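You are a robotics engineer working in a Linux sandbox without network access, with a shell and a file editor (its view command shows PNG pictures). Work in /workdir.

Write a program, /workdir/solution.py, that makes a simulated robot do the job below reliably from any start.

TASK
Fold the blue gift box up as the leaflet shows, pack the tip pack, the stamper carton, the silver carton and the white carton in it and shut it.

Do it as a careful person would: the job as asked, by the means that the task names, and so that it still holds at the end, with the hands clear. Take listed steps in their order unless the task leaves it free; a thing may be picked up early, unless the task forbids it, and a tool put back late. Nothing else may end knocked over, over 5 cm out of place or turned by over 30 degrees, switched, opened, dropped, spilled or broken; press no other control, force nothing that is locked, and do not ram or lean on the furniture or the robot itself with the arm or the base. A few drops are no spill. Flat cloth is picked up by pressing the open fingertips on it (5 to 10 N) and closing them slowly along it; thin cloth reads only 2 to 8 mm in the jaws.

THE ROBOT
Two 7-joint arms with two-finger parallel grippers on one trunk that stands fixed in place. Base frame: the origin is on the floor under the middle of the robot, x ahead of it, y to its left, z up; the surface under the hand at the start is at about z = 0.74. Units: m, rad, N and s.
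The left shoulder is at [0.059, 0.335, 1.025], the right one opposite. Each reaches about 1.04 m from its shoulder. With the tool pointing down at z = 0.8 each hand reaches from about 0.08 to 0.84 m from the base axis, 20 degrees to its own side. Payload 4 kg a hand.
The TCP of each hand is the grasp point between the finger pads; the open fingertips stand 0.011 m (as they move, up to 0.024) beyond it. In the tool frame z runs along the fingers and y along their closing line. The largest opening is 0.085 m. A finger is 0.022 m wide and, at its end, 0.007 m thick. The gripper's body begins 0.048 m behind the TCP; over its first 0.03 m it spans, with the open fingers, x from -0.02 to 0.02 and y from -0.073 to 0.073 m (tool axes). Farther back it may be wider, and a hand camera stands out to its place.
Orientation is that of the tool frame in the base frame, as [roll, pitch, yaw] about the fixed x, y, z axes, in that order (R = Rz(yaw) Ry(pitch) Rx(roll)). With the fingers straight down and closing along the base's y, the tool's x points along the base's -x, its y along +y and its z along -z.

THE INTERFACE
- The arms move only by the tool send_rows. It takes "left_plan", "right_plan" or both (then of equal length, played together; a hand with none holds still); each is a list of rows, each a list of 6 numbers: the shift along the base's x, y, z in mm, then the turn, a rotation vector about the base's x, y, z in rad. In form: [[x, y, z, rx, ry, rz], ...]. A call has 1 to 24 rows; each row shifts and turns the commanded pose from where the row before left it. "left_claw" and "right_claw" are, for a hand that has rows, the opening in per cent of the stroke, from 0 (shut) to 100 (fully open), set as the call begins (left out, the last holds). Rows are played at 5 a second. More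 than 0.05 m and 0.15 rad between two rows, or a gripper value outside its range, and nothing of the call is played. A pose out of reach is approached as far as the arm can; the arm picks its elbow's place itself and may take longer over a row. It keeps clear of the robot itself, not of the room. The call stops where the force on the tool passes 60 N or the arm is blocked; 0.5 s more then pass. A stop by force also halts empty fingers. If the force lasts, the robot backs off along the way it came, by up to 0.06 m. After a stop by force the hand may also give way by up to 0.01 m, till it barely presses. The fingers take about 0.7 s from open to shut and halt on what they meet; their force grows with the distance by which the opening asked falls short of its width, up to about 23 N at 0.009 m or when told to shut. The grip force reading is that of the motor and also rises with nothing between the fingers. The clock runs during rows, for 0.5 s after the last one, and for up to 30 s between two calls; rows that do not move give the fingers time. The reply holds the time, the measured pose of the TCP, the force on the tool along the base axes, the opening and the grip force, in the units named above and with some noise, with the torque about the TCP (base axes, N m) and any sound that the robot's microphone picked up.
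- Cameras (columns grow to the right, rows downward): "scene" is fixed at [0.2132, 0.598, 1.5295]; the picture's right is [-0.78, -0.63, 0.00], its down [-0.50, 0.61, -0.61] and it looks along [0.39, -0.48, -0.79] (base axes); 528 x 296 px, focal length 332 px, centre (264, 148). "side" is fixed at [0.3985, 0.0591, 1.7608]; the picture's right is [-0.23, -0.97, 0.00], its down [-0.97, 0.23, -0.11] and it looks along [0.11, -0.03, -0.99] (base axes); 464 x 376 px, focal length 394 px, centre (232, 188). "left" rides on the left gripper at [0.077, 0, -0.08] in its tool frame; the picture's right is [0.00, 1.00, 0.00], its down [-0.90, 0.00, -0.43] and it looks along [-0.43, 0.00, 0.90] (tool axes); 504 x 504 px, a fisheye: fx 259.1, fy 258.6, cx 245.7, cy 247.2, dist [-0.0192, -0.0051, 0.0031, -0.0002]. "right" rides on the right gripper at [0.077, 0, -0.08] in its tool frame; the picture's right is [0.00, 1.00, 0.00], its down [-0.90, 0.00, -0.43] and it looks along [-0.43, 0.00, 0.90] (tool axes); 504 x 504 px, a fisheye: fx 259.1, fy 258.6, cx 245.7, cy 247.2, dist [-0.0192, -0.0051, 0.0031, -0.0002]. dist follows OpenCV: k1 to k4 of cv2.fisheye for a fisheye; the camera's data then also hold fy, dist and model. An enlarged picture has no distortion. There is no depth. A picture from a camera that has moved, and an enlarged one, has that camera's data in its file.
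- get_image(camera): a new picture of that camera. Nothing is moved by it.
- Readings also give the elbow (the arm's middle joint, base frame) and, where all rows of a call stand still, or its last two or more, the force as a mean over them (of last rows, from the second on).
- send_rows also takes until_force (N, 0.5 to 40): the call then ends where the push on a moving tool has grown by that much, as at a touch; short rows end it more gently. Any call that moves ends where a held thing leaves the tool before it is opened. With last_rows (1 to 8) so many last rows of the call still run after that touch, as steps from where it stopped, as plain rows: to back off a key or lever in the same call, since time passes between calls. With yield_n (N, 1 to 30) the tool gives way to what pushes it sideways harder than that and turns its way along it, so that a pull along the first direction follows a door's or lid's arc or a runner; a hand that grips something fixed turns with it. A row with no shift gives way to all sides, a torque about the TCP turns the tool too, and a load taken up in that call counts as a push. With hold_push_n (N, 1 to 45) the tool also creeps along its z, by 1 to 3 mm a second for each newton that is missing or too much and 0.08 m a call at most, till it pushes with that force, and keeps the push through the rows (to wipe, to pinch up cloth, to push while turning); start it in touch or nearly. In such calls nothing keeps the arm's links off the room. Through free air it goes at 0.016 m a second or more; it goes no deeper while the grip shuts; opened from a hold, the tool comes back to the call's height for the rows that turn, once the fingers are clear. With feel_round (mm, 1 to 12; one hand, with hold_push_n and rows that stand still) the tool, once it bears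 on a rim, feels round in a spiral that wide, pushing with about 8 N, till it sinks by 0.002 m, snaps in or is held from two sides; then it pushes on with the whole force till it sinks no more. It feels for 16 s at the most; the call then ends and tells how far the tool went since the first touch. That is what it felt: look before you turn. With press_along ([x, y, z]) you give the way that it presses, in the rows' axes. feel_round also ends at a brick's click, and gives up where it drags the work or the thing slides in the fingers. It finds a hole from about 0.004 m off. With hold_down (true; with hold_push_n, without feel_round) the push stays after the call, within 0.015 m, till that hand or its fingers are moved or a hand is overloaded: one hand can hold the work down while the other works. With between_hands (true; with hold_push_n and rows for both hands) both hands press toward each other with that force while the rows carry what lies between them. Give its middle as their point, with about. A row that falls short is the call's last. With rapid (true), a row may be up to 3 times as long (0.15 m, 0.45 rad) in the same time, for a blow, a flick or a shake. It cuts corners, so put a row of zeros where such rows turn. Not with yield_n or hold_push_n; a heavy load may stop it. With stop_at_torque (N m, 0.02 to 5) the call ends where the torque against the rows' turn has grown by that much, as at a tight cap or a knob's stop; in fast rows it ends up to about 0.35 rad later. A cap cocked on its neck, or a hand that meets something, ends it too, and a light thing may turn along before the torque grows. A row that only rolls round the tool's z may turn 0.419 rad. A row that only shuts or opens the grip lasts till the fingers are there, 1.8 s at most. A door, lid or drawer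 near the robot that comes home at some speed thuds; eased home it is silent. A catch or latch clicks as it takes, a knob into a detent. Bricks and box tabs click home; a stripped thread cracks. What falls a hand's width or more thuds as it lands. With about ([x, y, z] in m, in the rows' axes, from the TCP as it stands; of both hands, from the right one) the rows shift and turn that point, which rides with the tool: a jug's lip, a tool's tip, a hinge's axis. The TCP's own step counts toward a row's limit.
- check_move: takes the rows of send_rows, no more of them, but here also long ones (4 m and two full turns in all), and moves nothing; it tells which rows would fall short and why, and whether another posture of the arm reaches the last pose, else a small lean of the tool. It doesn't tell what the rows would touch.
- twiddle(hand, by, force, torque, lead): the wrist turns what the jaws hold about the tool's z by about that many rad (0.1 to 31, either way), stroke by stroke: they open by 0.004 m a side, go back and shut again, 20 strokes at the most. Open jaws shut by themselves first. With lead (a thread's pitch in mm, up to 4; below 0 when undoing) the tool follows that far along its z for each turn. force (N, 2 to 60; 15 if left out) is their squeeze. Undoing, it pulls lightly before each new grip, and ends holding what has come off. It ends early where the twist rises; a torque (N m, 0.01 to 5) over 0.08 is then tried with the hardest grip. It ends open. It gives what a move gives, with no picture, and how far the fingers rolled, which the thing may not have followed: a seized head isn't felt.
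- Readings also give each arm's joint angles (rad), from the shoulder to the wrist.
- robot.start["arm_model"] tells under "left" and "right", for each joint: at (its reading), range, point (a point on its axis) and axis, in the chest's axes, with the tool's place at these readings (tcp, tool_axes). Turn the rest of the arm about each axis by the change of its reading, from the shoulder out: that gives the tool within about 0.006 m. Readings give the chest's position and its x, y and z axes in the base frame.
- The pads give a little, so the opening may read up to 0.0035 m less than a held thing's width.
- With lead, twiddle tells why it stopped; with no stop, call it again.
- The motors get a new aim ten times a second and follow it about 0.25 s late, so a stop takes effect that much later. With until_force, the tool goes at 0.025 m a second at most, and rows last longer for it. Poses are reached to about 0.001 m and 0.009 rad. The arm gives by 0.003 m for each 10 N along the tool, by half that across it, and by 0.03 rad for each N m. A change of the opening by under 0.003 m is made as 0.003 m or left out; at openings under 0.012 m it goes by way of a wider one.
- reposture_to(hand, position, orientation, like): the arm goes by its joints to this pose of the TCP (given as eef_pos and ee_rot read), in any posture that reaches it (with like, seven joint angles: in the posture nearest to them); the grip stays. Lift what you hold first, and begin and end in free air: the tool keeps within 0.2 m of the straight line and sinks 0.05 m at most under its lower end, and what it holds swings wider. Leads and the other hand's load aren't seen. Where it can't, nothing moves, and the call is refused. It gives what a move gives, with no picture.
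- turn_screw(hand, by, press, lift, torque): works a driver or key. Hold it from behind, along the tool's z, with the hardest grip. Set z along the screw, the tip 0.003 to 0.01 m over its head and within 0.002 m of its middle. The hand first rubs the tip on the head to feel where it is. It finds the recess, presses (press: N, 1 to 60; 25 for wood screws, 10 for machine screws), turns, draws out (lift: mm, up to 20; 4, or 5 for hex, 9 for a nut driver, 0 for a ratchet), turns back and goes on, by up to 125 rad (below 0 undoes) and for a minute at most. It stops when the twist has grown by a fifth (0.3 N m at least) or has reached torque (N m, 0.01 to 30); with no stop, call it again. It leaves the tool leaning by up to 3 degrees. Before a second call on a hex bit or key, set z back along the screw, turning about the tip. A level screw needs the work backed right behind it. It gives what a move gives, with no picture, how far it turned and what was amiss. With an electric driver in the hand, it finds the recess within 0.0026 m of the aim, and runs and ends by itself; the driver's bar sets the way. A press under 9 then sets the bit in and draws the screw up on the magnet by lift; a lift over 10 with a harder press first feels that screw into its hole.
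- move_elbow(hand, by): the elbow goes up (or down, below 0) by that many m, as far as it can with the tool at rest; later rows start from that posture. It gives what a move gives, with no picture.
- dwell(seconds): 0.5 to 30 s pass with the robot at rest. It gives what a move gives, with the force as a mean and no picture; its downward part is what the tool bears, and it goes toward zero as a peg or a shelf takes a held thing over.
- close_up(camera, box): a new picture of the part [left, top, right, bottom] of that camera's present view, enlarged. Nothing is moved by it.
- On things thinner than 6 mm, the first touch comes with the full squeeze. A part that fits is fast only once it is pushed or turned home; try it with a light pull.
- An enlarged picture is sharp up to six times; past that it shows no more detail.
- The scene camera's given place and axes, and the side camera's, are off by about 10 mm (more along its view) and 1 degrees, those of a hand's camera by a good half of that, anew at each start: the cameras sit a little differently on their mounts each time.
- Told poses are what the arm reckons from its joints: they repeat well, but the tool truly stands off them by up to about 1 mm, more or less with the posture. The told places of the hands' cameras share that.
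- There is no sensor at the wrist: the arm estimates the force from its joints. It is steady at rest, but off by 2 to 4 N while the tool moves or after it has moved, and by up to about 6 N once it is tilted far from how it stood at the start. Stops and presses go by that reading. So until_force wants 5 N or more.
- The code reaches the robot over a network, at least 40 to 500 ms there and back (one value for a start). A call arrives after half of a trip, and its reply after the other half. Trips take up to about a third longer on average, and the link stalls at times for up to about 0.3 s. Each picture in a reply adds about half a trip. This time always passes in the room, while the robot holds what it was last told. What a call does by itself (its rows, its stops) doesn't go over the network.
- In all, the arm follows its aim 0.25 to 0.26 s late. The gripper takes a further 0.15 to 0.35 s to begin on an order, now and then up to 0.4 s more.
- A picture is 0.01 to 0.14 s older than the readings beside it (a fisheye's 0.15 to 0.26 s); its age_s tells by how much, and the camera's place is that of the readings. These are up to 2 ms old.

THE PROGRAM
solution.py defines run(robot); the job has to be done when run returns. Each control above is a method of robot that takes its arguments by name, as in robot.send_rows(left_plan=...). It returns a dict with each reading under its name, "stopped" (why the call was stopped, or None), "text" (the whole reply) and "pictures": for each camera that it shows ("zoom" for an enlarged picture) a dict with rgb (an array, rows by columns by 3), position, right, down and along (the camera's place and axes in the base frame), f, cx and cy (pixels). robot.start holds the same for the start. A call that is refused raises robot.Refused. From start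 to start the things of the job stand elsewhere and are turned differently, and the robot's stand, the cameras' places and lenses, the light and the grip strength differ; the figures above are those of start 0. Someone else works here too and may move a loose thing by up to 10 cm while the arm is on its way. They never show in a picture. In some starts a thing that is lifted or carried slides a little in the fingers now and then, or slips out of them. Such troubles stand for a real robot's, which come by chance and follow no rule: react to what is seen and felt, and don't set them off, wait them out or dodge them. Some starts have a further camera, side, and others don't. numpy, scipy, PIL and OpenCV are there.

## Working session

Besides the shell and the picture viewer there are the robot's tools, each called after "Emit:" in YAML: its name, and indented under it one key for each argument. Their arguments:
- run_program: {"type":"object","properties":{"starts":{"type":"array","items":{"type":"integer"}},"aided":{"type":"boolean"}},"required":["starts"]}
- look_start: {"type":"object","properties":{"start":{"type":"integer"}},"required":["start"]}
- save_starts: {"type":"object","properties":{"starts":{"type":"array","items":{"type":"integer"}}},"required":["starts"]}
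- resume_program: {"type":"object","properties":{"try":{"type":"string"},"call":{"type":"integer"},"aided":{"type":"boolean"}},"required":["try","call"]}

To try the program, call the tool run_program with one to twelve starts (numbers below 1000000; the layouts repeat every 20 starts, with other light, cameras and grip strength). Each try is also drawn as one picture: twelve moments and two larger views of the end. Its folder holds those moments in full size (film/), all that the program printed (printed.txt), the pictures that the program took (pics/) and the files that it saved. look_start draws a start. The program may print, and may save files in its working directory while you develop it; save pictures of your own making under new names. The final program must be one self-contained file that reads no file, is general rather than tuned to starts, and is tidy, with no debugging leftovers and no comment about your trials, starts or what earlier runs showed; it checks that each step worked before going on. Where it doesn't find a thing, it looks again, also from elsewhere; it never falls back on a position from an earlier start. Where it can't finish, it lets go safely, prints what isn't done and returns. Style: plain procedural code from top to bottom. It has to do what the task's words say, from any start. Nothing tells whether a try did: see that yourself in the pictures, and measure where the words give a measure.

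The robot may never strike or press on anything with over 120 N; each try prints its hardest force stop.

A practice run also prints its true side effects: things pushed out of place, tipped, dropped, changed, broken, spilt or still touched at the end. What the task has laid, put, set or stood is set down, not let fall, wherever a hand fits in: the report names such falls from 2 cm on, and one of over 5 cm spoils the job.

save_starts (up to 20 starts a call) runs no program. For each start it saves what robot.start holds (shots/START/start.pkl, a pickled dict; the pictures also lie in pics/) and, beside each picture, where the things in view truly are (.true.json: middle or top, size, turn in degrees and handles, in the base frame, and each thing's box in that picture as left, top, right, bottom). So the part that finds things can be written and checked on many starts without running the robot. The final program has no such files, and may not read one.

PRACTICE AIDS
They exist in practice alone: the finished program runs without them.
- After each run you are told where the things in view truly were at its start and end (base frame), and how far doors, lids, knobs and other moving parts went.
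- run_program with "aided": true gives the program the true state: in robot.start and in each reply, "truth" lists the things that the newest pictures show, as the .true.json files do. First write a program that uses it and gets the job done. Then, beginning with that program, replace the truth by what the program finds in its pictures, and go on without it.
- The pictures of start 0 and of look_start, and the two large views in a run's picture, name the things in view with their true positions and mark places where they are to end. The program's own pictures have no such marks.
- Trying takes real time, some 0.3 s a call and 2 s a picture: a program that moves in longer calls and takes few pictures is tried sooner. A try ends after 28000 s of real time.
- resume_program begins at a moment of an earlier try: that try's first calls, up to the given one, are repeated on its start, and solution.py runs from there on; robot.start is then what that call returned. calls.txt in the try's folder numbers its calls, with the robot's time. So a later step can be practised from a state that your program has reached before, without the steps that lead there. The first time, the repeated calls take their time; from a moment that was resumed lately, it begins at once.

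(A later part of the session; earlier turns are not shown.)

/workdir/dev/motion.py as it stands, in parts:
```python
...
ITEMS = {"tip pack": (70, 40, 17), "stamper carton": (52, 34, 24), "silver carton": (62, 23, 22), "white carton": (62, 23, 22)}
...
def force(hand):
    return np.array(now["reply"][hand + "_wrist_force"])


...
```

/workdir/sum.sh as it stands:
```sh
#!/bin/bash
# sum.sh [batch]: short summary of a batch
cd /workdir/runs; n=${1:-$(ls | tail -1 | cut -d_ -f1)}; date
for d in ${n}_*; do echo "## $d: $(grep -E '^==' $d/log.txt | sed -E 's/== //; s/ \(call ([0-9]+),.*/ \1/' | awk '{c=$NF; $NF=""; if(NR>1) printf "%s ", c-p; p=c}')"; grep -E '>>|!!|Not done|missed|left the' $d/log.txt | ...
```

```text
truly, at the end (base frame, m): blue gift box middle [0.497, 0.164, 0.741], turned -9.0 degrees; tip pack middle [0.363, -0.163, 0.756], turned -85.0 degrees; blue gift box inside top [0.498, 0.166, 0.743], turned -9.0 degrees; stamper carton middle [0.435, -0.153, 0.76], turned -82.0 degrees; silver carton middle [0.503, -0.143, 0.759], turned -84.0 degrees; white carton middle [0.566, -0.134, 0.759], turned -83.0 degrees; blue gift box wall top middle [0.487, 0.102, 0.789], turned to 93.1 degrees (shut 90.0, open 0.0); blue gift box inner wall middle [0.488, 0.105, 0.765], turned to 86.0 degrees (shut 90.0, open 0.0); blue gift box front wall middle [0.487, 0.098, 0.766], turned to 89.4 degrees (shut 90.0, open 0.0); blue gift box right back ear middle [0.562, 0.221, 0.766], turned to 82.2 degrees (shut 90.0, open 0.0); blue gift box left back ear middle [0.454, 0.239, 0.766], turned to 81.6 degrees (shut 90.0, open 0.0); blue gift box right side middle [0.578, 0.151, 0.766], turned to 89.6 degrees (shut 90.0, open 0.0); blue gift box left side middle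 [0.417, 0.177, 0.766], turned to 89.6 degrees (shut 90.0, open 0.0); blue gift box right front ear middle [0.539, 0.093, 0.766], turned to 89.6 degrees (shut 90.0, open 0.0); blue gift box left front ear middle [0.436, 0.11, 0.766], turned to 89.6 degrees (shut 90.0, open 0.0); blue gift box back wall middle [0.512, 0.254, 0.742], turned to 0.2 degrees (shut 90.0, open 0.0)
truly, parts that move: blue gift box left side turns from 90 (shut) to 0 (open) degrees: -0 at the start, -0 to 144.8 on the way, 89.6 at the end; blue gift box front wall turns from 90 (shut) to 0 (open) degrees: -0 at the start, -0.2 to 90.6 on the way, 89.4 at the end; blue gift box left front ear turns from 90 (shut) to 0 (open) degrees: -0 at the start, -23.3 to 144.5 on the way, 89.6 at the end; blue gift box wall top turns from 90 (shut) to 0 (open) degrees: -0 at the start, -2 to 94.9 on the way, 93.1 at the end; blue gift box left back ear turns from 90 (shut) to 0 (open) degrees: 0 at the start, -23.3 to 142.2 on the way, 81.6 at the end; blue gift box back wall turns from 90 (shut) to 0 (open) degrees: -0 at the start, -0.8 to 1.4 on the way, 0.2 at the end; blue gift box inner wall turns from 90 (shut) to 0 (open) degrees: 0 at the start, 0 to 124.4 on the way, 86 at the end; blue gift box right side turns from 90 (shut) to 0 (open) degrees: -0 at the start, -0 to 141.5 on the way, 89.6 at the end
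Not done: folding the box, packing it, shutting it (the back wall doesn't stay folded).

start 1016: the program ran to its end; ended at 747 s after 438 calls; force stops 0; side effects: none; picture: runs/070_start1016/film.png
truly, at the start (base frame, m): blue gift box middle [0.39, 0.163, 0.741], turned -117.0 degrees; tip pack middle [0.407, -0.086, 0.756], turned -112.0 degrees; blue gift box inside top [0.392, 0.162, 0.743], turned -117.0 degrees; stamper carton middle [0.477, -0.109, 0.76], turned -109.0 degrees; silver carton middle [0.541, -0.131, 0.759], turned -111.0 degrees; white carton middle [0.602, -0.151, 0.759], turned -110.0 degrees; blue gift box left back ear middle [0.518, 0.217, 0.741], turned to 0.0 degrees (shut 90.0, open 0.0); blue gift box left side middle [0.437, 0.258, 0.741], turned to -0.0 degrees (shut 90.0, open 0.0); blue gift box left lid wing middle [0.593, 0.168, 0.741], turned to 0.0 degrees (shut 90.0, open 0.0); blue gift box back wall middle [0.471, 0.123, 0.741], turned to -0.0 degrees (shut 90.0, open 0.0); blue gift box left front ear middle [0.354, 0.299, 0.741], turned to -0.0 degrees (shut 90.0, open 0.0); blue gift box lid middle [0.548, 0.084, 0.741], turned to -0.0 degrees (shut 90.0, open 0.0); cream parts board middle [0.507, -0.119, 0.744], turned -109.0 degrees; blue gift box lid flap middle [0.62, 0.048, 0.741], turned to -0.0 degrees (shut 90.0, open 0.0); blue gift box front wall middle [0.309, 0.204, 0.741], turned to -0.0 degrees (shut 90.0, open 0.0); blue gift box right lid wing middle [0.508, -0.002, 0.741], turned to 0.0 degrees (shut 90.0, open 0.0)
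truly, at the end (base frame, m): blue gift box middle [0.499, 0.188, 0.741], turned -10.0 degrees; tip pack middle [0.481, 0.196, 0.751], turned -99.0 degrees; blue gift box inside top [0.499, 0.19, 0.743], turned -10.0 degrees; stamper carton middle [0.522, 0.187, 0.755], turned -99.0 degrees; silver carton middle [0.444, 0.197, 0.754], turned -99.0 degrees; white carton middle [0.555, 0.18, 0.754], turned -99.0 degrees; blue gift box wall top middle [0.488, 0.125, 0.79], turned to 89.1 degrees (shut 90.0, open 0.0); blue gift box lid middle [0.5, 0.195, 0.791], turned to 91.3 degrees (shut 90.0, open 0.0); blue gift box lid flap middle [0.489, 0.133, 0.773], turned to 88.1 degrees (shut 90.0, open 0.0); blue gift box front wall middle [0.487, 0.122, 0.766], turned to 89.4 degrees (shut 90.0, open 0.0); blue gift box inner wall middle [0.489, 0.129, 0.766], turned to 90.0 degrees (shut 90.0, open 0.0); blue gift box left front ear middle [0.436, 0.134, 0.766], turned to 89.6 degrees (shut 90.0, open 0.0); blue gift box right front ear middle [0.54, 0.117, 0.766], turned to 89.6 degrees (shut 90.0, open 0.0); blue gift box left lid wing middle [0.423, 0.205, 0.773], turned to 88.9 degrees (shut 90.0, open 0.0); blue gift box right lid wing middle [0.575, 0.179, 0.773], turned to 89.6 degrees (shut 90.0, open 0.0); blue gift box left side middle [0.418, 0.201, 0.766], turned to 89.2 degrees (shut 90.0, open 0.0)
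truly, parts that move: blue gift box left back ear turns from 90 (shut) to 0 (open) degrees: 0 at the start, -17.2 to 143.5 on the way, 89.4 at the end; blue gift box left side turns from 90 (shut) to 0 (open) degrees: -0 at the start, -0 to 142.5 on the way, 89.2 at the end; blue gift box left lid wing turns from 90 (shut) to 0 (open) degrees: 0 at the start, 0 to 154.4 on the way, 88.9 at the end; blue gift box back wall turns from 90 (shut) to 0 (open) degrees: -0 at the start, -0.8 to 90.5 on the way, 87.2 at the end; blue gift box left front ear turns from 90 (shut) to 0 (open) degrees: -0 at the start, -17.2 to 143.6 on the way, 89.6 at the end; blue gift box lid turns from 90 (shut) to 0 (open) degrees: -0 at the start, -1 to 91.3 on the way, 91.3 at the end; blue gift box lid flap turns from 90 (shut) to 0 (open) degrees: -0 at the start, -0 to 105.9 on the way, 88.1 at the end; blue gift box front wall turns from 90 (shut) to 0 (open) degrees: -0 at the start, -0.2 to 90.6 on the way, 89.4 at the end
The box is folded, packed and shut.

start 1017: the program ran to its end; ended at 871 s after 439 calls; force stops 0; side effects: none; picture: runs/070_start1017/film.png
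truly, at the start (base frame, m): blue gift box middle [0.548, 0.192, 0.741], turned -64.0 degrees; tip pack middle [0.437, -0.15, 0.756], turned -76.0 degrees; blue gift box inside top [0.549, 0.193, 0.743], turned -64.0 degrees; stamper carton middle [0.507, -0.129, 0.76], turned -73.0 degrees; silver carton middle [0.572, -0.108, 0.759], turned -75.0 degrees; white carton middle [0.633, -0.09, 0.759], turned -74.0 degrees; blue gift box left side middle [0.502, 0.288, 0.741], turned to -0.0 degrees (shut 90.0, open 0.0); blue gift box left front ear middle [0.419, 0.247, 0.741], turned to -0.0 degrees (shut 90.0, open 0.0); blue gift box front wall middle [0.466, 0.153, 0.741], turned to -0.0 degrees (shut 90.0, open 0.0); blue gift box wall top middle [0.441, 0.141, 0.741], turned to -0.0 degrees (shut 90.0, open 0.0); blue gift box inner wall middle [0.417, 0.129, 0.741], turned to 0.0 degrees (shut 90.0, open 0.0); blue gift box left back ear middle [0.583, 0.327, 0.741], turned to 0.0 degrees (shut 90.0, open 0.0); blue gift box back wall middle [0.629, 0.232, 0.741], turned to -0.0 degrees (shut 90.0, open 0.0); cream parts board middle [0.537, -0.119, 0.744], turned -73.0 degrees; blue gift box right side middle [0.594, 0.097, 0.741], turned to -0.0 degrees (shut 90.0, open 0.0); blue gift box right front ear middle [0.51, 0.057, 0.741], turned to -0.0 degrees (shut 90.0, open 0.0)
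truly, at the end (base frame, m): blue gift box middle [0.501, 0.17, 0.741], turned -10.0 degrees; tip pack middle [0.484, 0.177, 0.751], turned -101.0 degrees; blue gift box inside top [0.501, 0.172, 0.743], turned -10.0 degrees; stamper carton middle [0.524, 0.167, 0.755], turned -101.0 degrees; silver carton middle [0.447, 0.179, 0.754], turned -101.0 degrees; white carton middle [0.557, 0.159, 0.754], turned -101.0 degrees; blue gift box wall top middle [0.489, 0.108, 0.789], turned to 92.2 degrees (shut 90.0, open 0.0); blue gift box lid middle [0.502, 0.177, 0.789], turned to 92.9 degrees (shut 90.0, open 0.0); blue gift box lid flap middle [0.491, 0.116, 0.769], turned to 86.7 degrees (shut 90.0, open 0.0); blue gift box front wall middle [0.489, 0.104, 0.766], turned to 89.4 degrees (shut 90.0, open 0.0); blue gift box inner wall middle [0.49, 0.111, 0.766], turned to 87.0 degrees (shut 90.0, open 0.0); blue gift box right front ear middle [0.541, 0.098, 0.766], turned to 89.6 degrees (shut 90.0, open 0.0); blue gift box left front ear middle [0.438, 0.117, 0.766], turned to 89.6 degrees (shut 90.0, open 0.0); blue gift box left lid wing middle [0.426, 0.188, 0.771], turned to 90.1 degrees (shut 90.0, open 0.0); blue gift box right lid wing middle [0.578, 0.16, 0.771], turned to 87.9 degrees (shut 90.0, open 0.0); blue gift box right side middle [0.581, 0.155, 0.766], turned to 89.5 degrees (shut 90.0, open 0.0)
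truly, parts that move: blue gift box left side turns from 90 (shut) to 0 (open) degrees: -0 at the start, -0 to 142.4 on the way, 89.5 at the end; blue gift box left front ear turns from 90 (shut) to 0 (open) degrees: -0 at the start, -16.9 to 144.1 on the way, 89.6 at the end; blue gift box front wall turns from 90 (shut) to 0 (open) degrees: -0 at the start, -0.2 to 90.6 on the way, 89.4 at the end; blue gift box wall top turns from 90 (shut) to 0 (open) degrees: -0 at the start, -2 to 95 on the way, 92.2 at the end; blue gift box inner wall turns from 90 (shut) to 0 (open) degrees: 0 at the start, 0 to 128.8 on the way, 87 at the end; blue gift box left back ear turns from 90 (shut) to 0 (open) degrees: 0 at the start, -16.9 to 145.2 on the way, 89.4 at the end; blue gift box back wall turns from 90 (shut) to 0 (open) degrees: -0 at the start, -0.9 to 90.5 on the way, 87.4 at the end; blue gift box right side turns from 90 (shut) to 0 (open) degrees: -0 at the start, -0 to 140.3 on the way, 89.5 at the end
The box is folded, packed and shut.

start 1018: the program ran to its end; ended at 1030 s after 496 calls; force stops 0; side effects: none; picture: runs/070_start1018/film.png
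truly, at the start (base frame, m): blue gift box middle [0.402, 0.174, 0.741], turned -109.0 degrees; tip pack middle [0.42, -0.171, 0.756], turned -98.0 degrees; blue gift box inside top [0.403, 0.173, 0.743], turned -109.0 degrees; stamper carton middle [0.493, -0.177, 0.76], turned -95.0 degrees; silver carton middle [0.561, -0.183, 0.759], turned -97.0 degrees; white carton middle [0.625, -0.189, 0.759], turned -96.0 degrees; blue gift box back wall middle [0.488, 0.144, 0.741], turned to -0.0 degrees (shut 90.0, open 0.0); blue gift box left back ear middle [0.522, 0.244, 0.741], turned to 0.0 degrees (shut 90.0, open 0.0); blue gift box lid middle [0.568, 0.116, 0.741], turned to -0.0 degrees (shut 90.0, open 0.0); blue gift box left lid wing middle [0.602, 0.205, 0.741], turned to 0.0 degrees (shut 90.0, open 0.0); blue gift box left side middle [0.436, 0.273, 0.741], turned to -0.0 degrees (shut 90.0, open 0.0); cream parts board middle [0.525, -0.18, 0.744], turned -95.0 degrees; blue gift box right back ear middle [0.453, 0.044, 0.741], turned to 0.0 degrees (shut 90.0, open 0.0); blue gift box right lid wing middle [0.54, 0.025, 0.741], turned to 0.0 degrees (shut 90.0, open 0.0); blue gift box lid flap middle [0.645, 0.089, 0.741], turned to -0.0 degrees (shut 90.0, open 0.0); blue gift box right side middle [0.367, 0.074, 0.741], turned to -0.0 degrees (shut 90.0, open 0.0)
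truly, at the end (base frame, m): blue gift box middle [0.499, 0.164, 0.741], turned -10.0 degrees; tip pack middle [0.48, 0.172, 0.751], turned -100.0 degrees; blue gift box inside top [0.5, 0.166, 0.743], turned -10.0 degrees; stamper carton middle [0.521, 0.163, 0.755], turned -100.0 degrees; silver carton middle [0.443, 0.175, 0.754], turned -100.0 degrees; white carton middle [0.554, 0.155, 0.754], turned -100.0 degrees; blue gift box wall top middle [0.488, 0.102, 0.789], turned to 92.8 degrees (shut 90.0, open 0.0); blue gift box lid middle [0.5, 0.171, 0.789], turned to 92.8 degrees (shut 90.0, open 0.0); blue gift box lid flap middle [0.49, 0.11, 0.769], turned to 86.7 degrees (shut 90.0, open 0.0); blue gift box front wall middle [0.488, 0.099, 0.766], turned to 89.4 degrees (shut 90.0, open 0.0); blue gift box inner wall middle [0.489, 0.106, 0.766], turned to 86.4 degrees (shut 90.0, open 0.0); blue gift box left front ear middle [0.437, 0.111, 0.766], turned to 89.6 degrees (shut 90.0, open 0.0); blue gift box right front ear middle [0.54, 0.093, 0.766], turned to 89.6 degrees (shut 90.0, open 0.0); blue gift box left lid wing middle [0.424, 0.182, 0.771], turned to 91.0 degrees (shut 90.0, open 0.0); blue gift box right lid wing middle [0.577, 0.155, 0.771], turned to 87.8 degrees (shut 90.0, open 0.0); blue gift box left side middle [0.419, 0.178, 0.766], turned to 89.6 degrees (shut 90.0, open 0.0)
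truly, parts that move: blue gift box back wall turns from 90 (shut) to 0 (open) degrees: -0 at the start, -0.9 to 90.5 on the way, 87.4 at the end; blue gift box left back ear turns from 90 (shut) to 0 (open) degrees: 0 at the start, -23.5 to 147.2 on the way, 89.4 at the end; blue gift box lid turns from 90 (shut) to 0 (open) degrees: -0 at the start, -0.7 to 92.8 on the way, 92.8 at the end; blue gift box left lid wing turns from 90 (shut) to 0 (open) degrees: 0 at the start, 0 to 156.9 on the way, 91 at the end; blue gift box left side turns from 90 (shut) to 0 (open) degrees: -0 at the start, -0 to 144.9 on the way, 89.6 at the end; blue gift box right back ear turns from 90 (shut) to 0 (open) degrees: 0 at the start, -22.2 to 144 on the way, 89.4 at the end; blue gift box right lid wing turns from 90 (shut) to 0 (open) degrees: 0 at the start, 0 to 151.6 on the way, 87.8 at the end; blue gift box lid flap turns from 90 (shut) to 0 (open) degrees: -0 at the start, -0 to 107.2 on the way, 86.7 at the end
With the stamper carton: it wasn't caught
The box is folded, packed and shut.

start 1019: the program ran to its end; ended at 796 s after 437 calls; force stops 0; side effects: none; picture: runs/070_start1019/film.png
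truly, at the start (base frame, m): blue gift box middle [0.472, 0.079, 0.741], turned -64.0 degrees; tip pack middle [0.577, -0.367, 0.756], turned 5.0 degrees; blue gift box inside top [0.474, 0.08, 0.743], turned -64.0 degrees; stamper carton middle [0.567, -0.295, 0.76], turned 8.0 degrees; silver carton middle [0.558, -0.227, 0.759], turned 6.0 degrees; white carton middle [0.55, -0.164, 0.759], turned 7.0 degrees; blue gift box back wall middle [0.554, 0.119, 0.741], turned to -0.0 degrees (shut 90.0, open 0.0); blue gift box right back ear middle [0.6, 0.025, 0.741], turned to 0.0 degrees (shut 90.0, open 0.0); blue gift box right side middle [0.519, -0.016, 0.741], turned to -0.0 degrees (shut 90.0, open 0.0); blue gift box lid middle [0.63, 0.157, 0.741], turned to -0.0 degrees (shut 90.0, open 0.0); blue gift box left back ear middle [0.506, 0.213, 0.741], turned to 0.0 degrees (shut 90.0, open 0.0); blue gift box right lid wing middle [0.675, 0.073, 0.741], turned to 0.0 degrees (shut 90.0, open 0.0); blue gift box left side middle [0.425, 0.174, 0.741], turned to -0.0 degrees (shut 90.0, open 0.0); blue gift box front wall middle [0.391, 0.039, 0.741], turned to -0.0 degrees (shut 90.0, open 0.0); blue gift box left lid wing middle [0.591, 0.243, 0.741], turned to 0.0 degrees (shut 90.0, open 0.0); blue gift box right front ear middle [0.436, -0.057, 0.741], turned to -0.0 degrees (shut 90.0, open 0.0)
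truly, at the end (base frame, m): blue gift box middle [0.502, 0.165, 0.741], turned -11.0 degrees; tip pack middle [0.486, 0.175, 0.751], turned 80.0 degrees; blue gift box inside top [0.502, 0.167, 0.743], turned -11.0 degrees; stamper carton middle [0.526, 0.164, 0.755], turned 79.0 degrees; silver carton middle [0.45, 0.177, 0.754], turned 79.0 degrees; white carton middle [0.559, 0.156, 0.754], turned 79.0 degrees; blue gift box wall top middle [0.49, 0.103, 0.789], turned to 91.9 degrees (shut 90.0, open 0.0); blue gift box lid middle [0.503, 0.172, 0.79], turned to 92.1 degrees (shut 90.0, open 0.0); blue gift box lid flap middle [0.492, 0.111, 0.771], turned to 87.4 degrees (shut 90.0, open 0.0); blue gift box front wall middle [0.49, 0.099, 0.766], turned to 89.4 degrees (shut 90.0, open 0.0); blue gift box inner wall middle [0.491, 0.106, 0.766], turned to 87.2 degrees (shut 90.0, open 0.0); blue gift box left front ear middle [0.439, 0.112, 0.766], turned to 89.6 degrees (shut 90.0, open 0.0); blue gift box right front ear middle [0.542, 0.093, 0.766], turned to 89.6 degrees (shut 90.0, open 0.0); blue gift box left lid wing middle [0.426, 0.183, 0.772], turned to 88.0 degrees (shut 90.0, open 0.0); blue gift box right lid wing middle [0.579, 0.155, 0.772], turned to 87.7 degrees (shut 90.0, open 0.0); blue gift box left side middle [0.421, 0.18, 0.766], turned to 89.5 degrees (shut 90.0, open 0.0)
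truly, parts that move: blue gift box back wall turns from 90 (shut) to 0 (open) degrees: -0 at the start, -0.7 to 90.5 on the way, 87.3 at the end; blue gift box right back ear turns from 90 (shut) to 0 (open) degrees: 0 at the start, -22.2 to 144.6 on the way, 89.4 at the end; blue gift box right side turns from 90 (shut) to 0 (open) degrees: -0 at the start, -0 to 144.3 on the way, 89.5 at the end; blue gift box lid turns from 90 (shut) to 0 (open) degrees: -0 at the start, -0.7 to 92.1 on the way, 92.1 at the end; blue gift box left back ear turns from 90 (shut) to 0 (open) degrees: 0 at the start, -20.5 to 148.2 on the way, 89.4 at the end; blue gift box right lid wing turns from 90 (shut) to 0 (open) degrees: 0 at the start, 0 to 151.9 on the way, 87.7 at the end; blue gift box left side turns from 90 (shut) to 0 (open) degrees: -0 at the start, -0 to 143.7 on the way, 89.5 at the end; blue gift box front wall turns from 90 (shut) to 0 (open) degrees: -0 at the start, -0.2 to 90.6 on the way, 89.4 at the end
The box is folded, packed and shut.
```

```bash
cd /workdir; mkdir -p old/dev_070 && cp dev/*.py solution.py old/dev_070/; ls runs/070_start1015 runs/070_start1015/pics | tr '\n' ' ' | cut -c1-1500; echo; sed -n '170,245p' runs/070_start1015/calls.txt | cut -c1-150
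```

```text
runs/070_start1015: calls.txt film film.png pics printed.txt solution.py  runs/070_start1015/pics: 000_left.json 000_left.png 000_right.json 000_right.png 000_scene.json 000_scene.png 000_side.json 000_side.png 005_left.json 005_left.png 006_right.json 006_right.png 008_left.json 008_left.png 009_right.json 009_right.png 013_left.json 013_left.png 014_right.json 014_right.png 016_left.json 016_left.png 017_right.json 017_right.png 027_left.json 027_left.png 028_right.json 028_right.png 053_left.json 053_left.png 054_right.json 054_right.png 063_left.json 063_left.png 064_right.json 064_right.png 075_left.json 075_left.png 076_right.json 076_right.png 083_left.json 083_left.png 084_right.json 084_right.png 093_left.json 093_left.png 094_right.json 094_right.png 107_left.json 107_left.png 108_right.json 108_right.png 117_left.json 117_left.png 118_right.json 118_right.png 127_left.json 127_left.png 128_right.json 128_right.png 135_left.json 135_left.png 136_right.json 136_right.png 144_left.json 144_left.png 145_right.json 145_right.png 153_left.json 153_left.png 154_right.json 154_right.png 163_left.json 163_left.png 164_right.json 164_right.png 209_left.json 209_left.png 210_right.json 210_right.png 218_left.json 218_left.png 219_right.json 219_right.png 230_left.json 230_left.png 231_right.json 231_right.png 237_left.json 237_left.png 238_right.json 238_right.png 246_left.json 246_left.png 247_right.json 247_right.png 255_left.json 255_left.png 256_right.json 256_right.png 2

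170 321.4 s dwell
171 323.5 s send_rows
172 325.1 s send_rows
173 326.9 s send_rows
174 330.4 s send_rows
175 330.5 s get_image
176 330.8 s get_image
177 334.6 s send_rows
178 335.5 s send_rows
179 338.7 s send_rows
180 340.1 s send_rows
181 341.9 s send_rows
182 343.2 s send_rows
183 343.3 s get_image
184 343.5 s get_image
185 347.2 s send_rows
186 348.2 s send_rows
187 350.1 s send_rows
188 352.0 s send_rows
189 354.4 s send_rows
190 355.4 s send_rows
191 358.1 s dwell
192 360.1 s send_rows
193 363.5 s send_rows
194 363.6 s get_image
195 363.9 s get_image
196 367.5 s send_rows
197 368.6 s send_rows
198 369.4 s send_rows
199 371.1 s send_rows
200 373.3 s send_rows
201 373.4 s get_image
202 373.7 s get_image
203 376.1 s send_rows
204 377.1 s send_rows
205 380.2 s send_rows
206 381.9 s send_rows
207 384.2 s send_rows
208 385.5 s send_rows
209 385.6 s get_image
210 385.9 s get_image
211 389.6 s send_rows
212 391.4 s send_rows
213 393.6 s send_rows
214 397.4 s send_rows
215 398.7 s send_rows
216 402.1 s send_rows
217 402.3 s get_image
218 402.5 s get_image
219 407.1 s send_rows
220 409.0 s send_rows
221 411.2 s send_rows
222 413.3 s send_rows
223 414.7 s send_rows
224 418.1 s send_rows
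225 418.2 s get_image
226 418.5 s get_image
227 423.7 s send_rows
228 425.6 s send_rows
229 427.8 s send_rows
230 429.8 s send_rows
231 431.0 s send_rows
232 434.5 s send_rows
233 434.6 s get_image
234 434.9 s get_image
235 438.5 s send_rows
236 439.5 s send_rows
237 440.3 s send_rows
238 441.9 s send_rows
239 443.1 s dwell
240 445.3 s send_rows
241 446.1 s send_rows
242 447.9 s send_rows
243 449.0 s send_rows
```

View /workdir/runs/070_start1015/film.png

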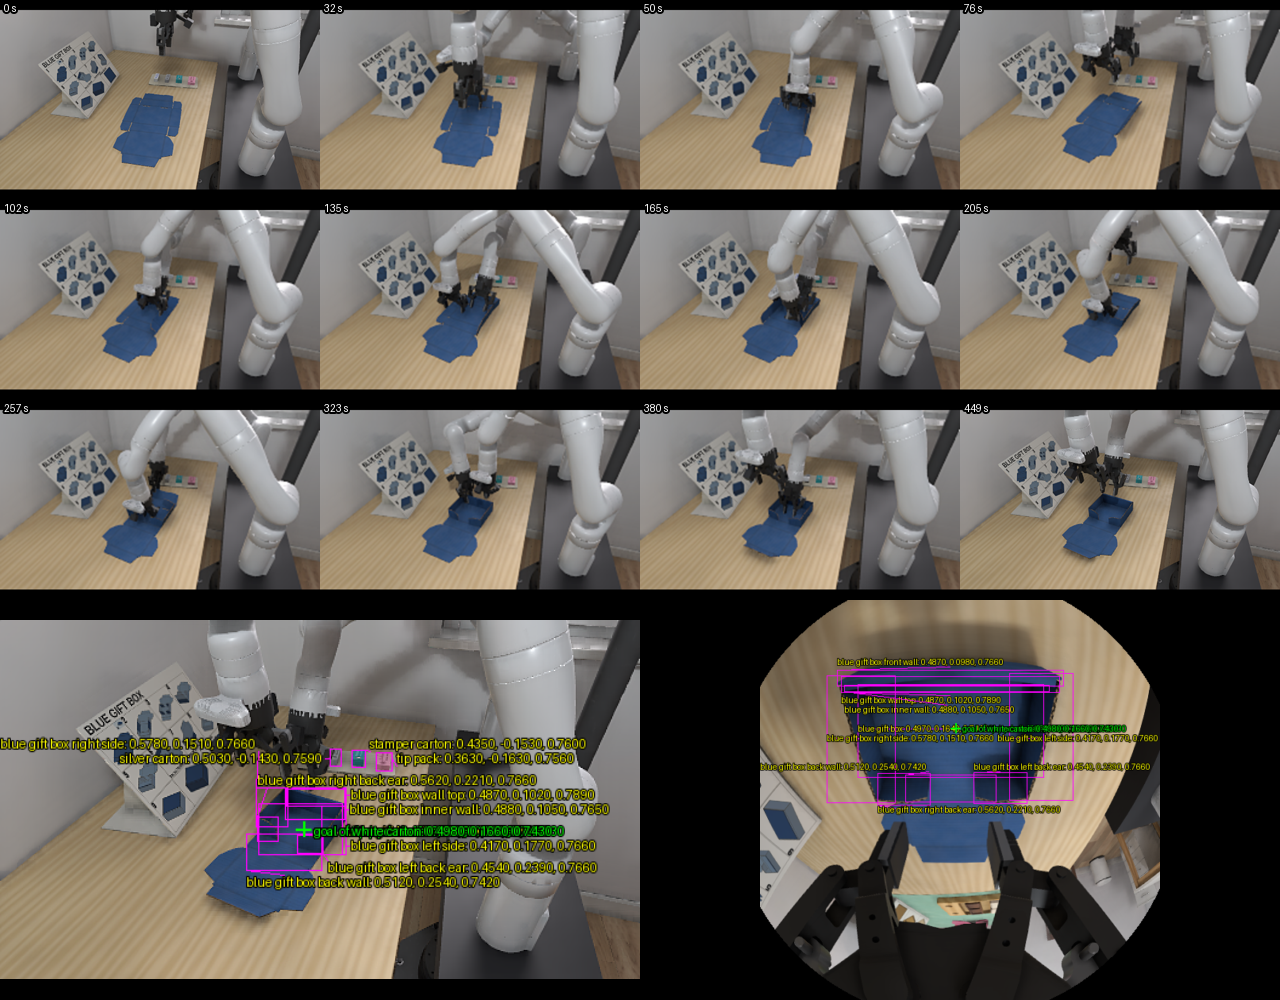

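```bash
cd /workdir && cat > dev/x6.py <<'EOF'


plain_grip_at = grip_at


def grip_at(pose, width):
    """Practice only: logs where the items truly are around the grip."""
    def where(tag):
        log('   ' + tag, {n[:4]: (1000 * np.array(DBG['truth'][n]['centre'])).round().tolist() for n in ITEMS if n in DBG['truth']}, pose[:4], force('right'))
    where('before')
    try:
        plain_grip_at(pose, width)
    finally:
        where('after')
EOF
./mk.py extra=x6; grep -B6 -A8 "wasn't caught" runs/068_start49/log.txt | cut -c1-190
```

```text
1504 lines
968s down r:[-19.4   4.5   9.1] F[-1. -1.  1.] g68.7 |  box[-0.6 -0.7] 0.6 t0
976s   look [499.4 165.   -8.5] [212, 234] box[-1.5  0.8] 0.5 t0 lbe=90/85
   solid tip pack 0.99 uv[-20.    5.6  12.5] inclines[ 0.2  0.9 89.1] err[ 1.4 -1.5  1.5] tilt 1/180
== stamper carton4.5 (call 473, 1002s) elbow before -0.342
   fit stamper carton 1.01 0.88 0.74 0.86 [ 650.3 -147.7  772.   101. ] (52, 34, 24) err[ 0.3 -1.7] z0 0 t0 uv[ 194.8 -285.4   20. ]
1023s grip 52 r:[ 195.9 -287.3   16.4] F[0. 0. 0.] g40.5 |  box[-1.5  0.8] 0.5 t0
!! it wasn't caught
1036s   look [499.1 165.5  -8.5] [225, 230] box[-1.1  0.4] 0.5 t0 lbe=90/85
   solid stamper carton 0.89 uv[ 166.1 -286.2   21.3] inclines[ 2.5 -1.2 87.3] err[ 1.1 -1.1  1.3] tilt 3/0
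1077s grip 52.0 r:[ 166.9 -284.6   17.6] F[1. 1. 2.] g51.9 |  box[-1.1  0.4] 0.5 t0
1082s   look [498.2 166.8  -8.7] [228, 82] box[-0.  -0.8] 0.7 t0 lbe=90/85
   DROP stamper carton lower 0.48 moving=False
!! it has slipped from the fingers
1102s   look [499.2 165.1  -8.5] [215, 227] box[-1.3  0.7] 0.5 t0 lbe=90/85
   solid stamper carton 0.94 uv[26.   3.9 16.7] inclines[ 1.   3.7 86.1] err[ 0.5 -0.8  1.7] tilt 4/0
```

Emit:
run_program:
  starts: [1015,1012,1013]
  aided: true

```text
start 1015: the program ran to its end; ended at 455 s after 243 calls; force stops 0; side effects: none; picture: runs/071_start1015/film.png
truly, at the start (base frame, m): blue gift box middle [0.486, 0.174, 0.741], turned 8.0 degrees; tip pack middle [0.363, -0.163, 0.756], turned -85.0 degrees; blue gift box inside top [0.485, 0.176, 0.743], turned 8.0 degrees; stamper carton middle [0.435, -0.153, 0.76], turned -82.0 degrees; silver carton middle [0.503, -0.143, 0.759], turned -84.0 degrees; white carton middle [0.566, -0.134, 0.759], turned -83.0 degrees; blue gift box left side middle [0.381, 0.16, 0.741], turned to -0.0 degrees (shut 90.0, open 0.0); blue gift box front wall middle [0.497, 0.084, 0.741], turned to -0.0 degrees (shut 90.0, open 0.0); blue gift box left front ear middle [0.393, 0.069, 0.741], turned to -0.0 degrees (shut 90.0, open 0.0); blue gift box wall top middle [0.501, 0.057, 0.741], turned to -0.0 degrees (shut 90.0, open 0.0); cream parts board middle [0.467, -0.148, 0.744], turned -82.0 degrees; blue gift box left back ear middle [0.369, 0.25, 0.741], turned to 0.0 degrees (shut 90.0, open 0.0); blue gift box back wall middle [0.474, 0.264, 0.741], turned to -0.0 degrees (shut 90.0, open 0.0); blue gift box inner wall middle [0.505, 0.03, 0.741], turned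 to 0.0 degrees (shut 90.0, open 0.0); blue gift box right side middle [0.59, 0.188, 0.741], turned to -0.0 degrees (shut 90.0, open 0.0); blue gift box right front ear middle [0.602, 0.096, 0.741], turned to -0.0 degrees (shut 90.0, open 0.0)
truly, at the end (base frame, m): blue gift box middle [0.497, 0.167, 0.741], turned -9.0 degrees; tip pack middle [0.363, -0.163, 0.756], turned -85.0 degrees; blue gift box inside top [0.497, 0.168, 0.743], turned -9.0 degrees; stamper carton middle [0.435, -0.153, 0.76], turned -82.0 degrees; silver carton middle [0.503, -0.143, 0.759], turned -84.0 degrees; white carton middle [0.566, -0.134, 0.759], turned -83.0 degrees; blue gift box wall top middle [0.487, 0.104, 0.789], turned to 93.1 degrees (shut 90.0, open 0.0); blue gift box inner wall middle [0.487, 0.108, 0.765], turned to 86.1 degrees (shut 90.0, open 0.0); blue gift box front wall middle [0.486, 0.101, 0.766], turned to 89.4 degrees (shut 90.0, open 0.0); blue gift box left back ear middle [0.454, 0.241, 0.766], turned to 82.6 degrees (shut 90.0, open 0.0); blue gift box right back ear middle [0.562, 0.223, 0.766], turned to 83.4 degrees (shut 90.0, open 0.0); blue gift box left side middle [0.416, 0.18, 0.766], turned to 89.6 degrees (shut 90.0, open 0.0); blue gift box right side middle [0.578, 0.153, 0.766], turned to 89.6 degrees (shut 90.0, open 0.0); blue gift box left front ear middle [0.435, 0.113, 0.766], turned to 89.6 degrees (shut 90.0, open 0.0); blue gift box right front ear middle [0.538, 0.096, 0.766], turned to 89.6 degrees (shut 90.0, open 0.0); blue gift box back wall middle [0.512, 0.256, 0.742], turned to 0.0 degrees (shut 90.0, open 0.0)
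truly, parts that move: blue gift box left side turns from 90 (shut) to 0 (open) degrees: -0 at the start, -0 to 144.5 on the way, 89.6 at the end; blue gift box front wall turns from 90 (shut) to 0 (open) degrees: -0 at the start, -0.2 to 90.6 on the way, 89.4 at the end; blue gift box left front ear turns from 90 (shut) to 0 (open) degrees: -0 at the start, -22.4 to 145.1 on the way, 89.6 at the end; blue gift box wall top turns from 90 (shut) to 0 (open) degrees: -0 at the start, -1.3 to 94.8 on the way, 93.1 at the end; blue gift box left back ear turns from 90 (shut) to 0 (open) degrees: 0 at the start, -22.4 to 144.6 on the way, 82.6 at the end; blue gift box back wall turns from 90 (shut) to 0 (open) degrees: -0 at the start, -0.9 to 1.4 on the way, 0 at the end; blue gift box inner wall turns from 90 (shut) to 0 (open) degrees: 0 at the start, 0 to 126.1 on the way, 86.1 at the end; blue gift box right side turns from 90 (shut) to 0 (open) degrees: -0 at the start, -0 to 143.4 on the way, 89.6 at the end
Not done: folding the box, packing it, shutting it (the back wall doesn't stay folded).

start 1012: the program ran to its end; ended at 928 s after 537 calls; force stops 0; side effects: none; picture: runs/071_start1012/film.png
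truly, at the start (base frame, m): blue gift box middle [0.468, 0.068, 0.741], turned -98.0 degrees; tip pack middle [0.527, -0.117, 0.756], turned 163.0 degrees; blue gift box inside top [0.47, 0.068, 0.743], turned -98.0 degrees; stamper carton middle [0.51, -0.188, 0.76], turned 166.0 degrees; silver carton middle [0.494, -0.254, 0.759], turned 164.0 degrees; white carton middle [0.478, -0.316, 0.759], turned 165.0 degrees; blue gift box back wall middle [0.558, 0.055, 0.741], turned to -0.0 degrees (shut 90.0, open 0.0); blue gift box left back ear middle [0.573, 0.159, 0.741], turned to 0.0 degrees (shut 90.0, open 0.0); blue gift box left side middle [0.483, 0.173, 0.741], turned to -0.0 degrees (shut 90.0, open 0.0); blue gift box lid middle [0.643, 0.043, 0.741], turned to -0.0 degrees (shut 90.0, open 0.0); blue gift box left lid wing middle [0.659, 0.136, 0.741], turned to 0.0 degrees (shut 90.0, open 0.0); blue gift box right back ear middle [0.542, -0.049, 0.741], turned to 0.0 degrees (shut 90.0, open 0.0); blue gift box right side middle [0.453, -0.037, 0.741], turned to -0.0 degrees (shut 90.0, open 0.0); blue gift box front wall middle [0.378, 0.081, 0.741], turned to -0.0 degrees (shut 90.0, open 0.0); blue gift box left front ear middle [0.392, 0.186, 0.741], turned to -0.0 degrees (shut 90.0, open 0.0); blue gift box right lid wing middle [0.632, -0.052, 0.741], turned to 0.0 degrees (shut 90.0, open 0.0)
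truly, at the end (base frame, m): blue gift box middle [0.498, 0.171, 0.741], turned -9.0 degrees; tip pack middle [0.48, 0.179, 0.751], turned -100.0 degrees; stamper carton middle [0.522, 0.17, 0.755], turned -100.0 degrees; silver carton middle [0.442, 0.182, 0.754], turned 81.0 degrees; white carton middle [0.552, 0.16, 0.754], turned -100.0 degrees; blue gift box wall top middle [0.487, 0.108, 0.789], turned to 91.8 degrees (shut 90.0, open 0.0); blue gift box lid middle [0.499, 0.178, 0.791], turned to 91.4 degrees (shut 90.0, open 0.0); blue gift box lid flap middle [0.489, 0.116, 0.773], turned to 88.0 degrees (shut 90.0, open 0.0); blue gift box front wall middle [0.487, 0.105, 0.766], turned to 89.4 degrees (shut 90.0, open 0.0); blue gift box inner wall middle [0.488, 0.112, 0.766], turned to 87.4 degrees (shut 90.0, open 0.0); blue gift box left front ear middle [0.436, 0.117, 0.766], turned to 89.6 degrees (shut 90.0, open 0.0); blue gift box right front ear middle [0.539, 0.1, 0.766], turned to 89.6 degrees (shut 90.0, open 0.0); blue gift box left lid wing middle [0.422, 0.187, 0.773], turned to 89.4 degrees (shut 90.0, open 0.0); blue gift box right lid wing middle [0.575, 0.162, 0.773], turned to 87.7 degrees (shut 90.0, open 0.0); blue gift box left side middle [0.417, 0.184, 0.766], turned to 89.4 degrees (shut 90.0, open 0.0); blue gift box right side middle [0.578, 0.157, 0.766], turned to 89.4 degrees (shut 90.0, open 0.0)
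truly, parts that move: blue gift box back wall turns from 90 (shut) to 0 (open) degrees: -0 at the start, -1 to 90.5 on the way, 87.2 at the end; blue gift box left back ear turns from 90 (shut) to 0 (open) degrees: 0 at the start, -16.1 to 144.4 on the way, 89.4 at the end; blue gift box left side turns from 90 (shut) to 0 (open) degrees: -0 at the start, -0 to 142.2 on the way, 89.4 at the end; blue gift box lid turns from 90 (shut) to 0 (open) degrees: -0 at the start, -0.8 to 91.4 on the way, 91.4 at the end; blue gift box left lid wing turns from 90 (shut) to 0 (open) degrees: 0 at the start, 0 to 155.5 on the way, 89.4 at the end; blue gift box right back ear turns from 90 (shut) to 0 (open) degrees: 0 at the start, -20.9 to 144.9 on the way, 89.4 at the end; blue gift box right side turns from 90 (shut) to 0 (open) degrees: -0 at the start, -0 to 143.8 on the way, 89.4 at the end; blue gift box front wall turns from 90 (shut) to 0 (open) degrees: -0 at the start, -0.2 to 90.6 on the way, 89.4 at the end
With the silver carton: it has slipped from the fingers
The box is folded, packed and shut.

start 1013: the program ran to its end; ended at 785 s after 437 calls; force stops 0; side effects: none; picture: runs/071_start1013/film.png
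truly, at the start (base frame, m): blue gift box middle [0.541, 0.17, 0.741], turned -101.0 degrees; tip pack middle [0.774, -0.218, 0.756], turned 53.0 degrees; blue gift box inside top [0.543, 0.17, 0.743], turned -101.0 degrees; stamper carton middle [0.713, -0.178, 0.76], turned 56.0 degrees; silver carton middle [0.657, -0.14, 0.759], turned 54.0 degrees; white carton middle [0.604, -0.104, 0.759], turned 55.0 degrees; blue gift box front wall middle [0.452, 0.187, 0.741], turned to -0.0 degrees (shut 90.0, open 0.0); blue gift box wall top middle [0.425, 0.192, 0.741], turned to -0.0 degrees (shut 90.0, open 0.0); blue gift box right side middle [0.521, 0.066, 0.741], turned to -0.0 degrees (shut 90.0, open 0.0); blue gift box left side middle [0.561, 0.274, 0.741], turned to -0.0 degrees (shut 90.0, open 0.0); blue gift box back wall middle [0.63, 0.153, 0.741], turned to -0.0 degrees (shut 90.0, open 0.0); blue gift box inner wall middle [0.398, 0.197, 0.741], turned to 0.0 degrees (shut 90.0, open 0.0); blue gift box right front ear middle [0.43, 0.084, 0.741], turned to -0.0 degrees (shut 90.0, open 0.0); blue gift box left front ear middle [0.47, 0.291, 0.741], turned to -0.0 degrees (shut 90.0, open 0.0); blue gift box right back ear middle [0.61, 0.049, 0.741], turned to 0.0 degrees (shut 90.0, open 0.0); blue gift box left back ear middle [0.649, 0.256, 0.741], turned to 0.0 degrees (shut 90.0, open 0.0)
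truly, at the end (base frame, m): blue gift box middle [0.5, 0.166, 0.741], turned -9.0 degrees; tip pack middle [0.481, 0.174, 0.751], turned 82.0 degrees; blue gift box inside top [0.501, 0.167, 0.743], turned -9.0 degrees; stamper carton middle [0.522, 0.165, 0.755], turned 82.0 degrees; silver carton middle [0.445, 0.175, 0.754], turned 81.0 degrees; white carton middle [0.556, 0.157, 0.754], turned 81.0 degrees; blue gift box wall top middle [0.491, 0.103, 0.789], turned to 92.3 degrees (shut 90.0, open 0.0); blue gift box lid middle [0.502, 0.173, 0.791], turned to 91.5 degrees (shut 90.0, open 0.0); blue gift box lid flap middle [0.492, 0.111, 0.773], turned to 87.9 degrees (shut 90.0, open 0.0); blue gift box front wall middle [0.491, 0.1, 0.766], turned to 89.4 degrees (shut 90.0, open 0.0); blue gift box inner wall middle [0.492, 0.107, 0.766], turned to 86.9 degrees (shut 90.0, open 0.0); blue gift box left front ear middle [0.439, 0.111, 0.766], turned to 89.6 degrees (shut 90.0, open 0.0); blue gift box right front ear middle [0.543, 0.095, 0.766], turned to 89.6 degrees (shut 90.0, open 0.0); blue gift box left lid wing middle [0.425, 0.181, 0.773], turned to 90.1 degrees (shut 90.0, open 0.0); blue gift box right lid wing middle [0.578, 0.158, 0.773], turned to 88.0 degrees (shut 90.0, open 0.0); blue gift box left side middle [0.42, 0.178, 0.766], turned to 89.6 degrees (shut 90.0, open 0.0)
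truly, parts that move: blue gift box front wall turns from 90 (shut) to 0 (open) degrees: -0 at the start, -0.3 to 92.4 on the way, 89.4 at the end; blue gift box wall top turns from 90 (shut) to 0 (open) degrees: -0 at the start, -2 to 94.6 on the way, 92.3 at the end; blue gift box right side turns from 90 (shut) to 0 (open) degrees: -0 at the start, -0 to 143.5 on the way, 89.5 at the end; blue gift box left side turns from 90 (shut) to 0 (open) degrees: -0 at the start, -0 to 145.1 on the way, 89.6 at the end; blue gift box back wall turns from 90 (shut) to 0 (open) degrees: -0 at the start, -0.8 to 90.5 on the way, 87.3 at the end; blue gift box inner wall turns from 90 (shut) to 0 (open) degrees: 0 at the start, 0 to 125.6 on the way, 86.9 at the end; blue gift box right front ear turns from 90 (shut) to 0 (open) degrees: -0 at the start, -19.6 to 145 on the way, 89.6 at the end; blue gift box left front ear turns from 90 (shut) to 0 (open) degrees: -0 at the start, -24.4 to 143 on the way, 89.6 at the end
The box is folded, packed and shut.
```

```bash
cd /workdir && sed -n '/== flap28/,$p' runs/071_start1015/log.txt | sed -E 's/ +/ /g' | cut -c1-170; echo; grep -h "pinch flap" runs/06[5-9]*/log.txt runs/071*/log.txt | sed -E 's/.*l:\[(.*)\] F.* g([0-9.]+) \|(.*) box.*/\2/' | sort -n | uniq -c; echo; sed -n '/== silver carton4.5/,/== white carton4.5/p' runs/071_start1012/log.txt | sed -E 's/ +/ /g' | cut -c1-170; ./sum.sh | cut -c1-150
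```

```text
== flap28 (call 176, 334s) elbow before -0.2269
342s press 8.0 r:[ 1. 141.8 7.9] F[-0. -0. -1.] g39.9 | box[-1. 0.7] 0.5 t0
347s look [499. 168.5 -9.4] [188, 40] box[-1.7 -1.8] 0.4 t0 lbe=91/83 rbe=88/84 IW=90/86
356s edge flap -0.6 l:[ -0.2 258.8 2.6] F[ 1. 12. 1.] g33.7 | box[-1.7 -1.8] 0.4 t0
362s over flap l:[ 0.2 230.9 40.2] F[-4. 8. 17.] g33.7 | FLAP=72 box[-1.7 -1.8] 0.4 t0
367s look [498.9 167.6 -9.4] [182, 41] box[-1.8 -0.9] 0.4 t0 lbe=90/83 IW=90/86 FLAP=38/38
== back wall3 (call 195, 367s) elbow before -0.0739
377s look [497.9 165.9 -9.5] [248, 215] box[-0.9 -0.1] 0.5 t0 lbe=90/83 IW=90/86
384s press 6.2 r:[ 0. 15.1 6.3] F[-2. 0. 0.] g40.5 | box[-0.9 -0.1] 0.5 t0
389s look [498. 163.6 -9.5] [135, 78] box[-1.4 2.2] 0.5 t0 lbe=89/83 IW=90/86 FLAP=29/38
398s pinch flap l:[ 0.6 244.8 23.5] F[1. 1. 0.] g0.0 | FLAP=29 box[-1.4 2.2] 0.5 t0
405s look [498. 163.6 -9.4] [114, 82] box[-1.4 2.2] 0.4 t0 lbe=88/83 BW=1/0 FLAP=28/21
415s pinch flap l:[ 0.4 247.4 19.7] F[1. 1. 0.] g0.0 | FLAP=28 box[-1.4 2.2] 0.4 t0
422s look [498.3 163.6 -9.4] [114, 82] box[-1.6 2.2] 0.4 t0 BW=1/0 FLAP=25/13
432s pinch flap l:[ 0.9 247.3 17.9] F[0. 0. 0.] g0.0 | FLAP=25 box[-1.6 2.2] 0.4 t0
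439s look [499. 163.5 -9.4] [118, 77] box[-2.4 2.2] 0.4 t0 BW=1/0 FLAP=21/12
Not done: the back wall doesn't stay folded

      3 0.0
      2 2.6
      7 2.7
     10 2.8
     18 2.9
      3 3.0
      1 3.1
     13 3.2
      2 3.3

== silver carton4.5 (call 354, 641s) elbow before -0.1692
 fit silver carton 0.50 0.36 [ 494.6 -253.8 770. 164. ] (62, 23, 22) err[0.6 0.2] z0 0 t0 uv[ 66.1 -420.1 19. ]
 before {'tip ': [479.0, 180.0, 751.0], 'stam': [521.0, 170.0, 755.0], 'silv': [494.0, -254.0, 759.0], 'whit': [478.0, -316.0, 759.0]} [ 494.6 -253.8 776.2 -106. ] [-2.6 
653s grip 62 r:[ 66.3 -419. 18.3] F[-1. -0. 2.] g61.9 | box[-0.8 -0.4] 0.5 t0
 after {'tip ': [479.0, 180.0, 751.0], 'stam': [521.0, 170.0, 755.0], 'silv': [494.0, -254.0, 759.0], 'whit': [478.0, -316.0, 759.0]} [ 494.6 -253.8 776.2 -106. ] [-1.3 -
657s slipped stopped in row 9 (right hand): the held thing left the tool; the commanded pose is now the measured one r:[ -16.6 -239.3 49.4] F[-1. -2. -1.] g50.4 | box[-0.
!! it has slipped from the fingers
666s look [498.6 171.5 -9.5] [228, 182] box[-1.5 -0.7] 0.5 t0 lbe=88/84 rbe=95/84 FLAP=63/56
 solid silver carton 0.96 uv[ 12.3 -303.8 19.2] inclines[11.6 73.9 11. ] err[ 1.9 -0.2 1.2] tilt 79/14
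 plan [ 10.5 -300.9 36.9] [203.5 -4.4 10.1] 22.0 11.83984068713005
 before {'tip ': [479.0, 180.0, 751.0], 'stam': [521.0, 170.0, 755.0], 'silv': [459.0, -130.0, 758.0], 'whit': [478.0, -316.0, 759.0]} [ 459.5 -127.1 776.9 203.5] [-0.6 -
706s grip 22.0 r:[ 13.8 -303.7 13.6] F[ 0. -1. 0.] g23.0 | box[-1.5 -0.7] 0.5 t0
 after {'tip ': [479.0, 180.0, 751.0], 'stam': [521.0, 170.0, 755.0], 'silv': [459.0, -131.0, 759.0], 'whit': [478.0, -316.0, 759.0]} [ 459.5 -127.1 776.9 203.5] [ 0.2 -1
715s down r:[ 1.4 -152.9 5.9] F[ 1. -1. 1.] g23.0 | box[-1.5 -0.7] 0.5 t0
 solid silver carton 0.97 uv[ 2.5 -150.9 11.9] inclines[-0.4 -2.1 87.8] err[1.4 0.2 0.9] tilt 2/0
 before {'tip ': [479.0, 180.0, 751.0], 'stam': [521.0, 170.0, 755.0], 'silv': [475.0, 22.0, 751.0], 'whit': [478.0, -316.0, 759.0]} [476.4 22.2 769.1 -9.3] [-0.4 -1.4 0.
745s grip 62.0 r:[ 4.8 -149.8 11.3] F[-0. -1. 1.] g61.9 | box[-1.5 -0.7] 0.5 t0
 after {'tip ': [479.0, 180.0, 751.0], 'stam': [521.0, 170.0, 755.0], 'silv': [475.0, 23.0, 751.0], 'whit': [478.0, -316.0, 759.0]} [476.4 22.2 769.1 -9.3] [-0.3 -0.9 1. 
748s look [498.7 171.7 -9.4] [228, 65] box[-1.6 -1. ] 0.4 t0 rbe=96/84 FLAP=64/56
756s down r:[-54.6 1.3 13.9] F[-0. -2. 2.] g61.9 | box[-1.6 -1. ] 0.4 t0
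763s look [498.8 171.7 -9.5] [223, 186] box[-1.6 -1. ] 0.5 t0 rbe=96/84 FLAP=64/56
 solid silver carton 0.95 uv[-57.8 1.2 15.7] inclines[-0.4 8.4 81.6] err[-0.1 0.4 1.7] tilt 8/0
== white carton4.5 (call 446, 782s) elbow before -0.337
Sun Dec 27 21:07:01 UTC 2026
## 071_start1012: 29 18 27 8 8 23 8 43 19 27 26 11 9 26 7 29 20 92 28 4 4 20 5 0 30 
      1 657s slipped stopped in row 9 (right hand): the held thing left the tool; the commanded pose is now the measured one r:[ -16.6 -239.3   49.4] 
      1 !! it has slipped from the fingers
928s   look [498.9 171.1  -9.5] [330, 186] box[-0.9 -0.3] 0.5 t0 LID=86/91
== end (call 537, 928s) elbow before -0.1581
## 071_start1013: 29 18 27 8 8 23 8 41 19 27 26 11 9 26 7 28 20 20 20 4 4 4 5 0 30 
785s   look [500.7 165.5  -8.3] [253, 131] box[-0.7  0.4] -0.7 t0 LID=86/92
== end (call 437, 785s) elbow before -0.154
## 071_start1015: 28 18 27 8 8 23 8 41 19 
      1 Not done: the back wall doesn't stay folded
439s   look [499.  163.5  -9.4] [118, 77] box[-2.4  2.2] 0.4 t0 BW=1/0 FLAP=21/12
Not done: the back wall doesn't stay folded
```

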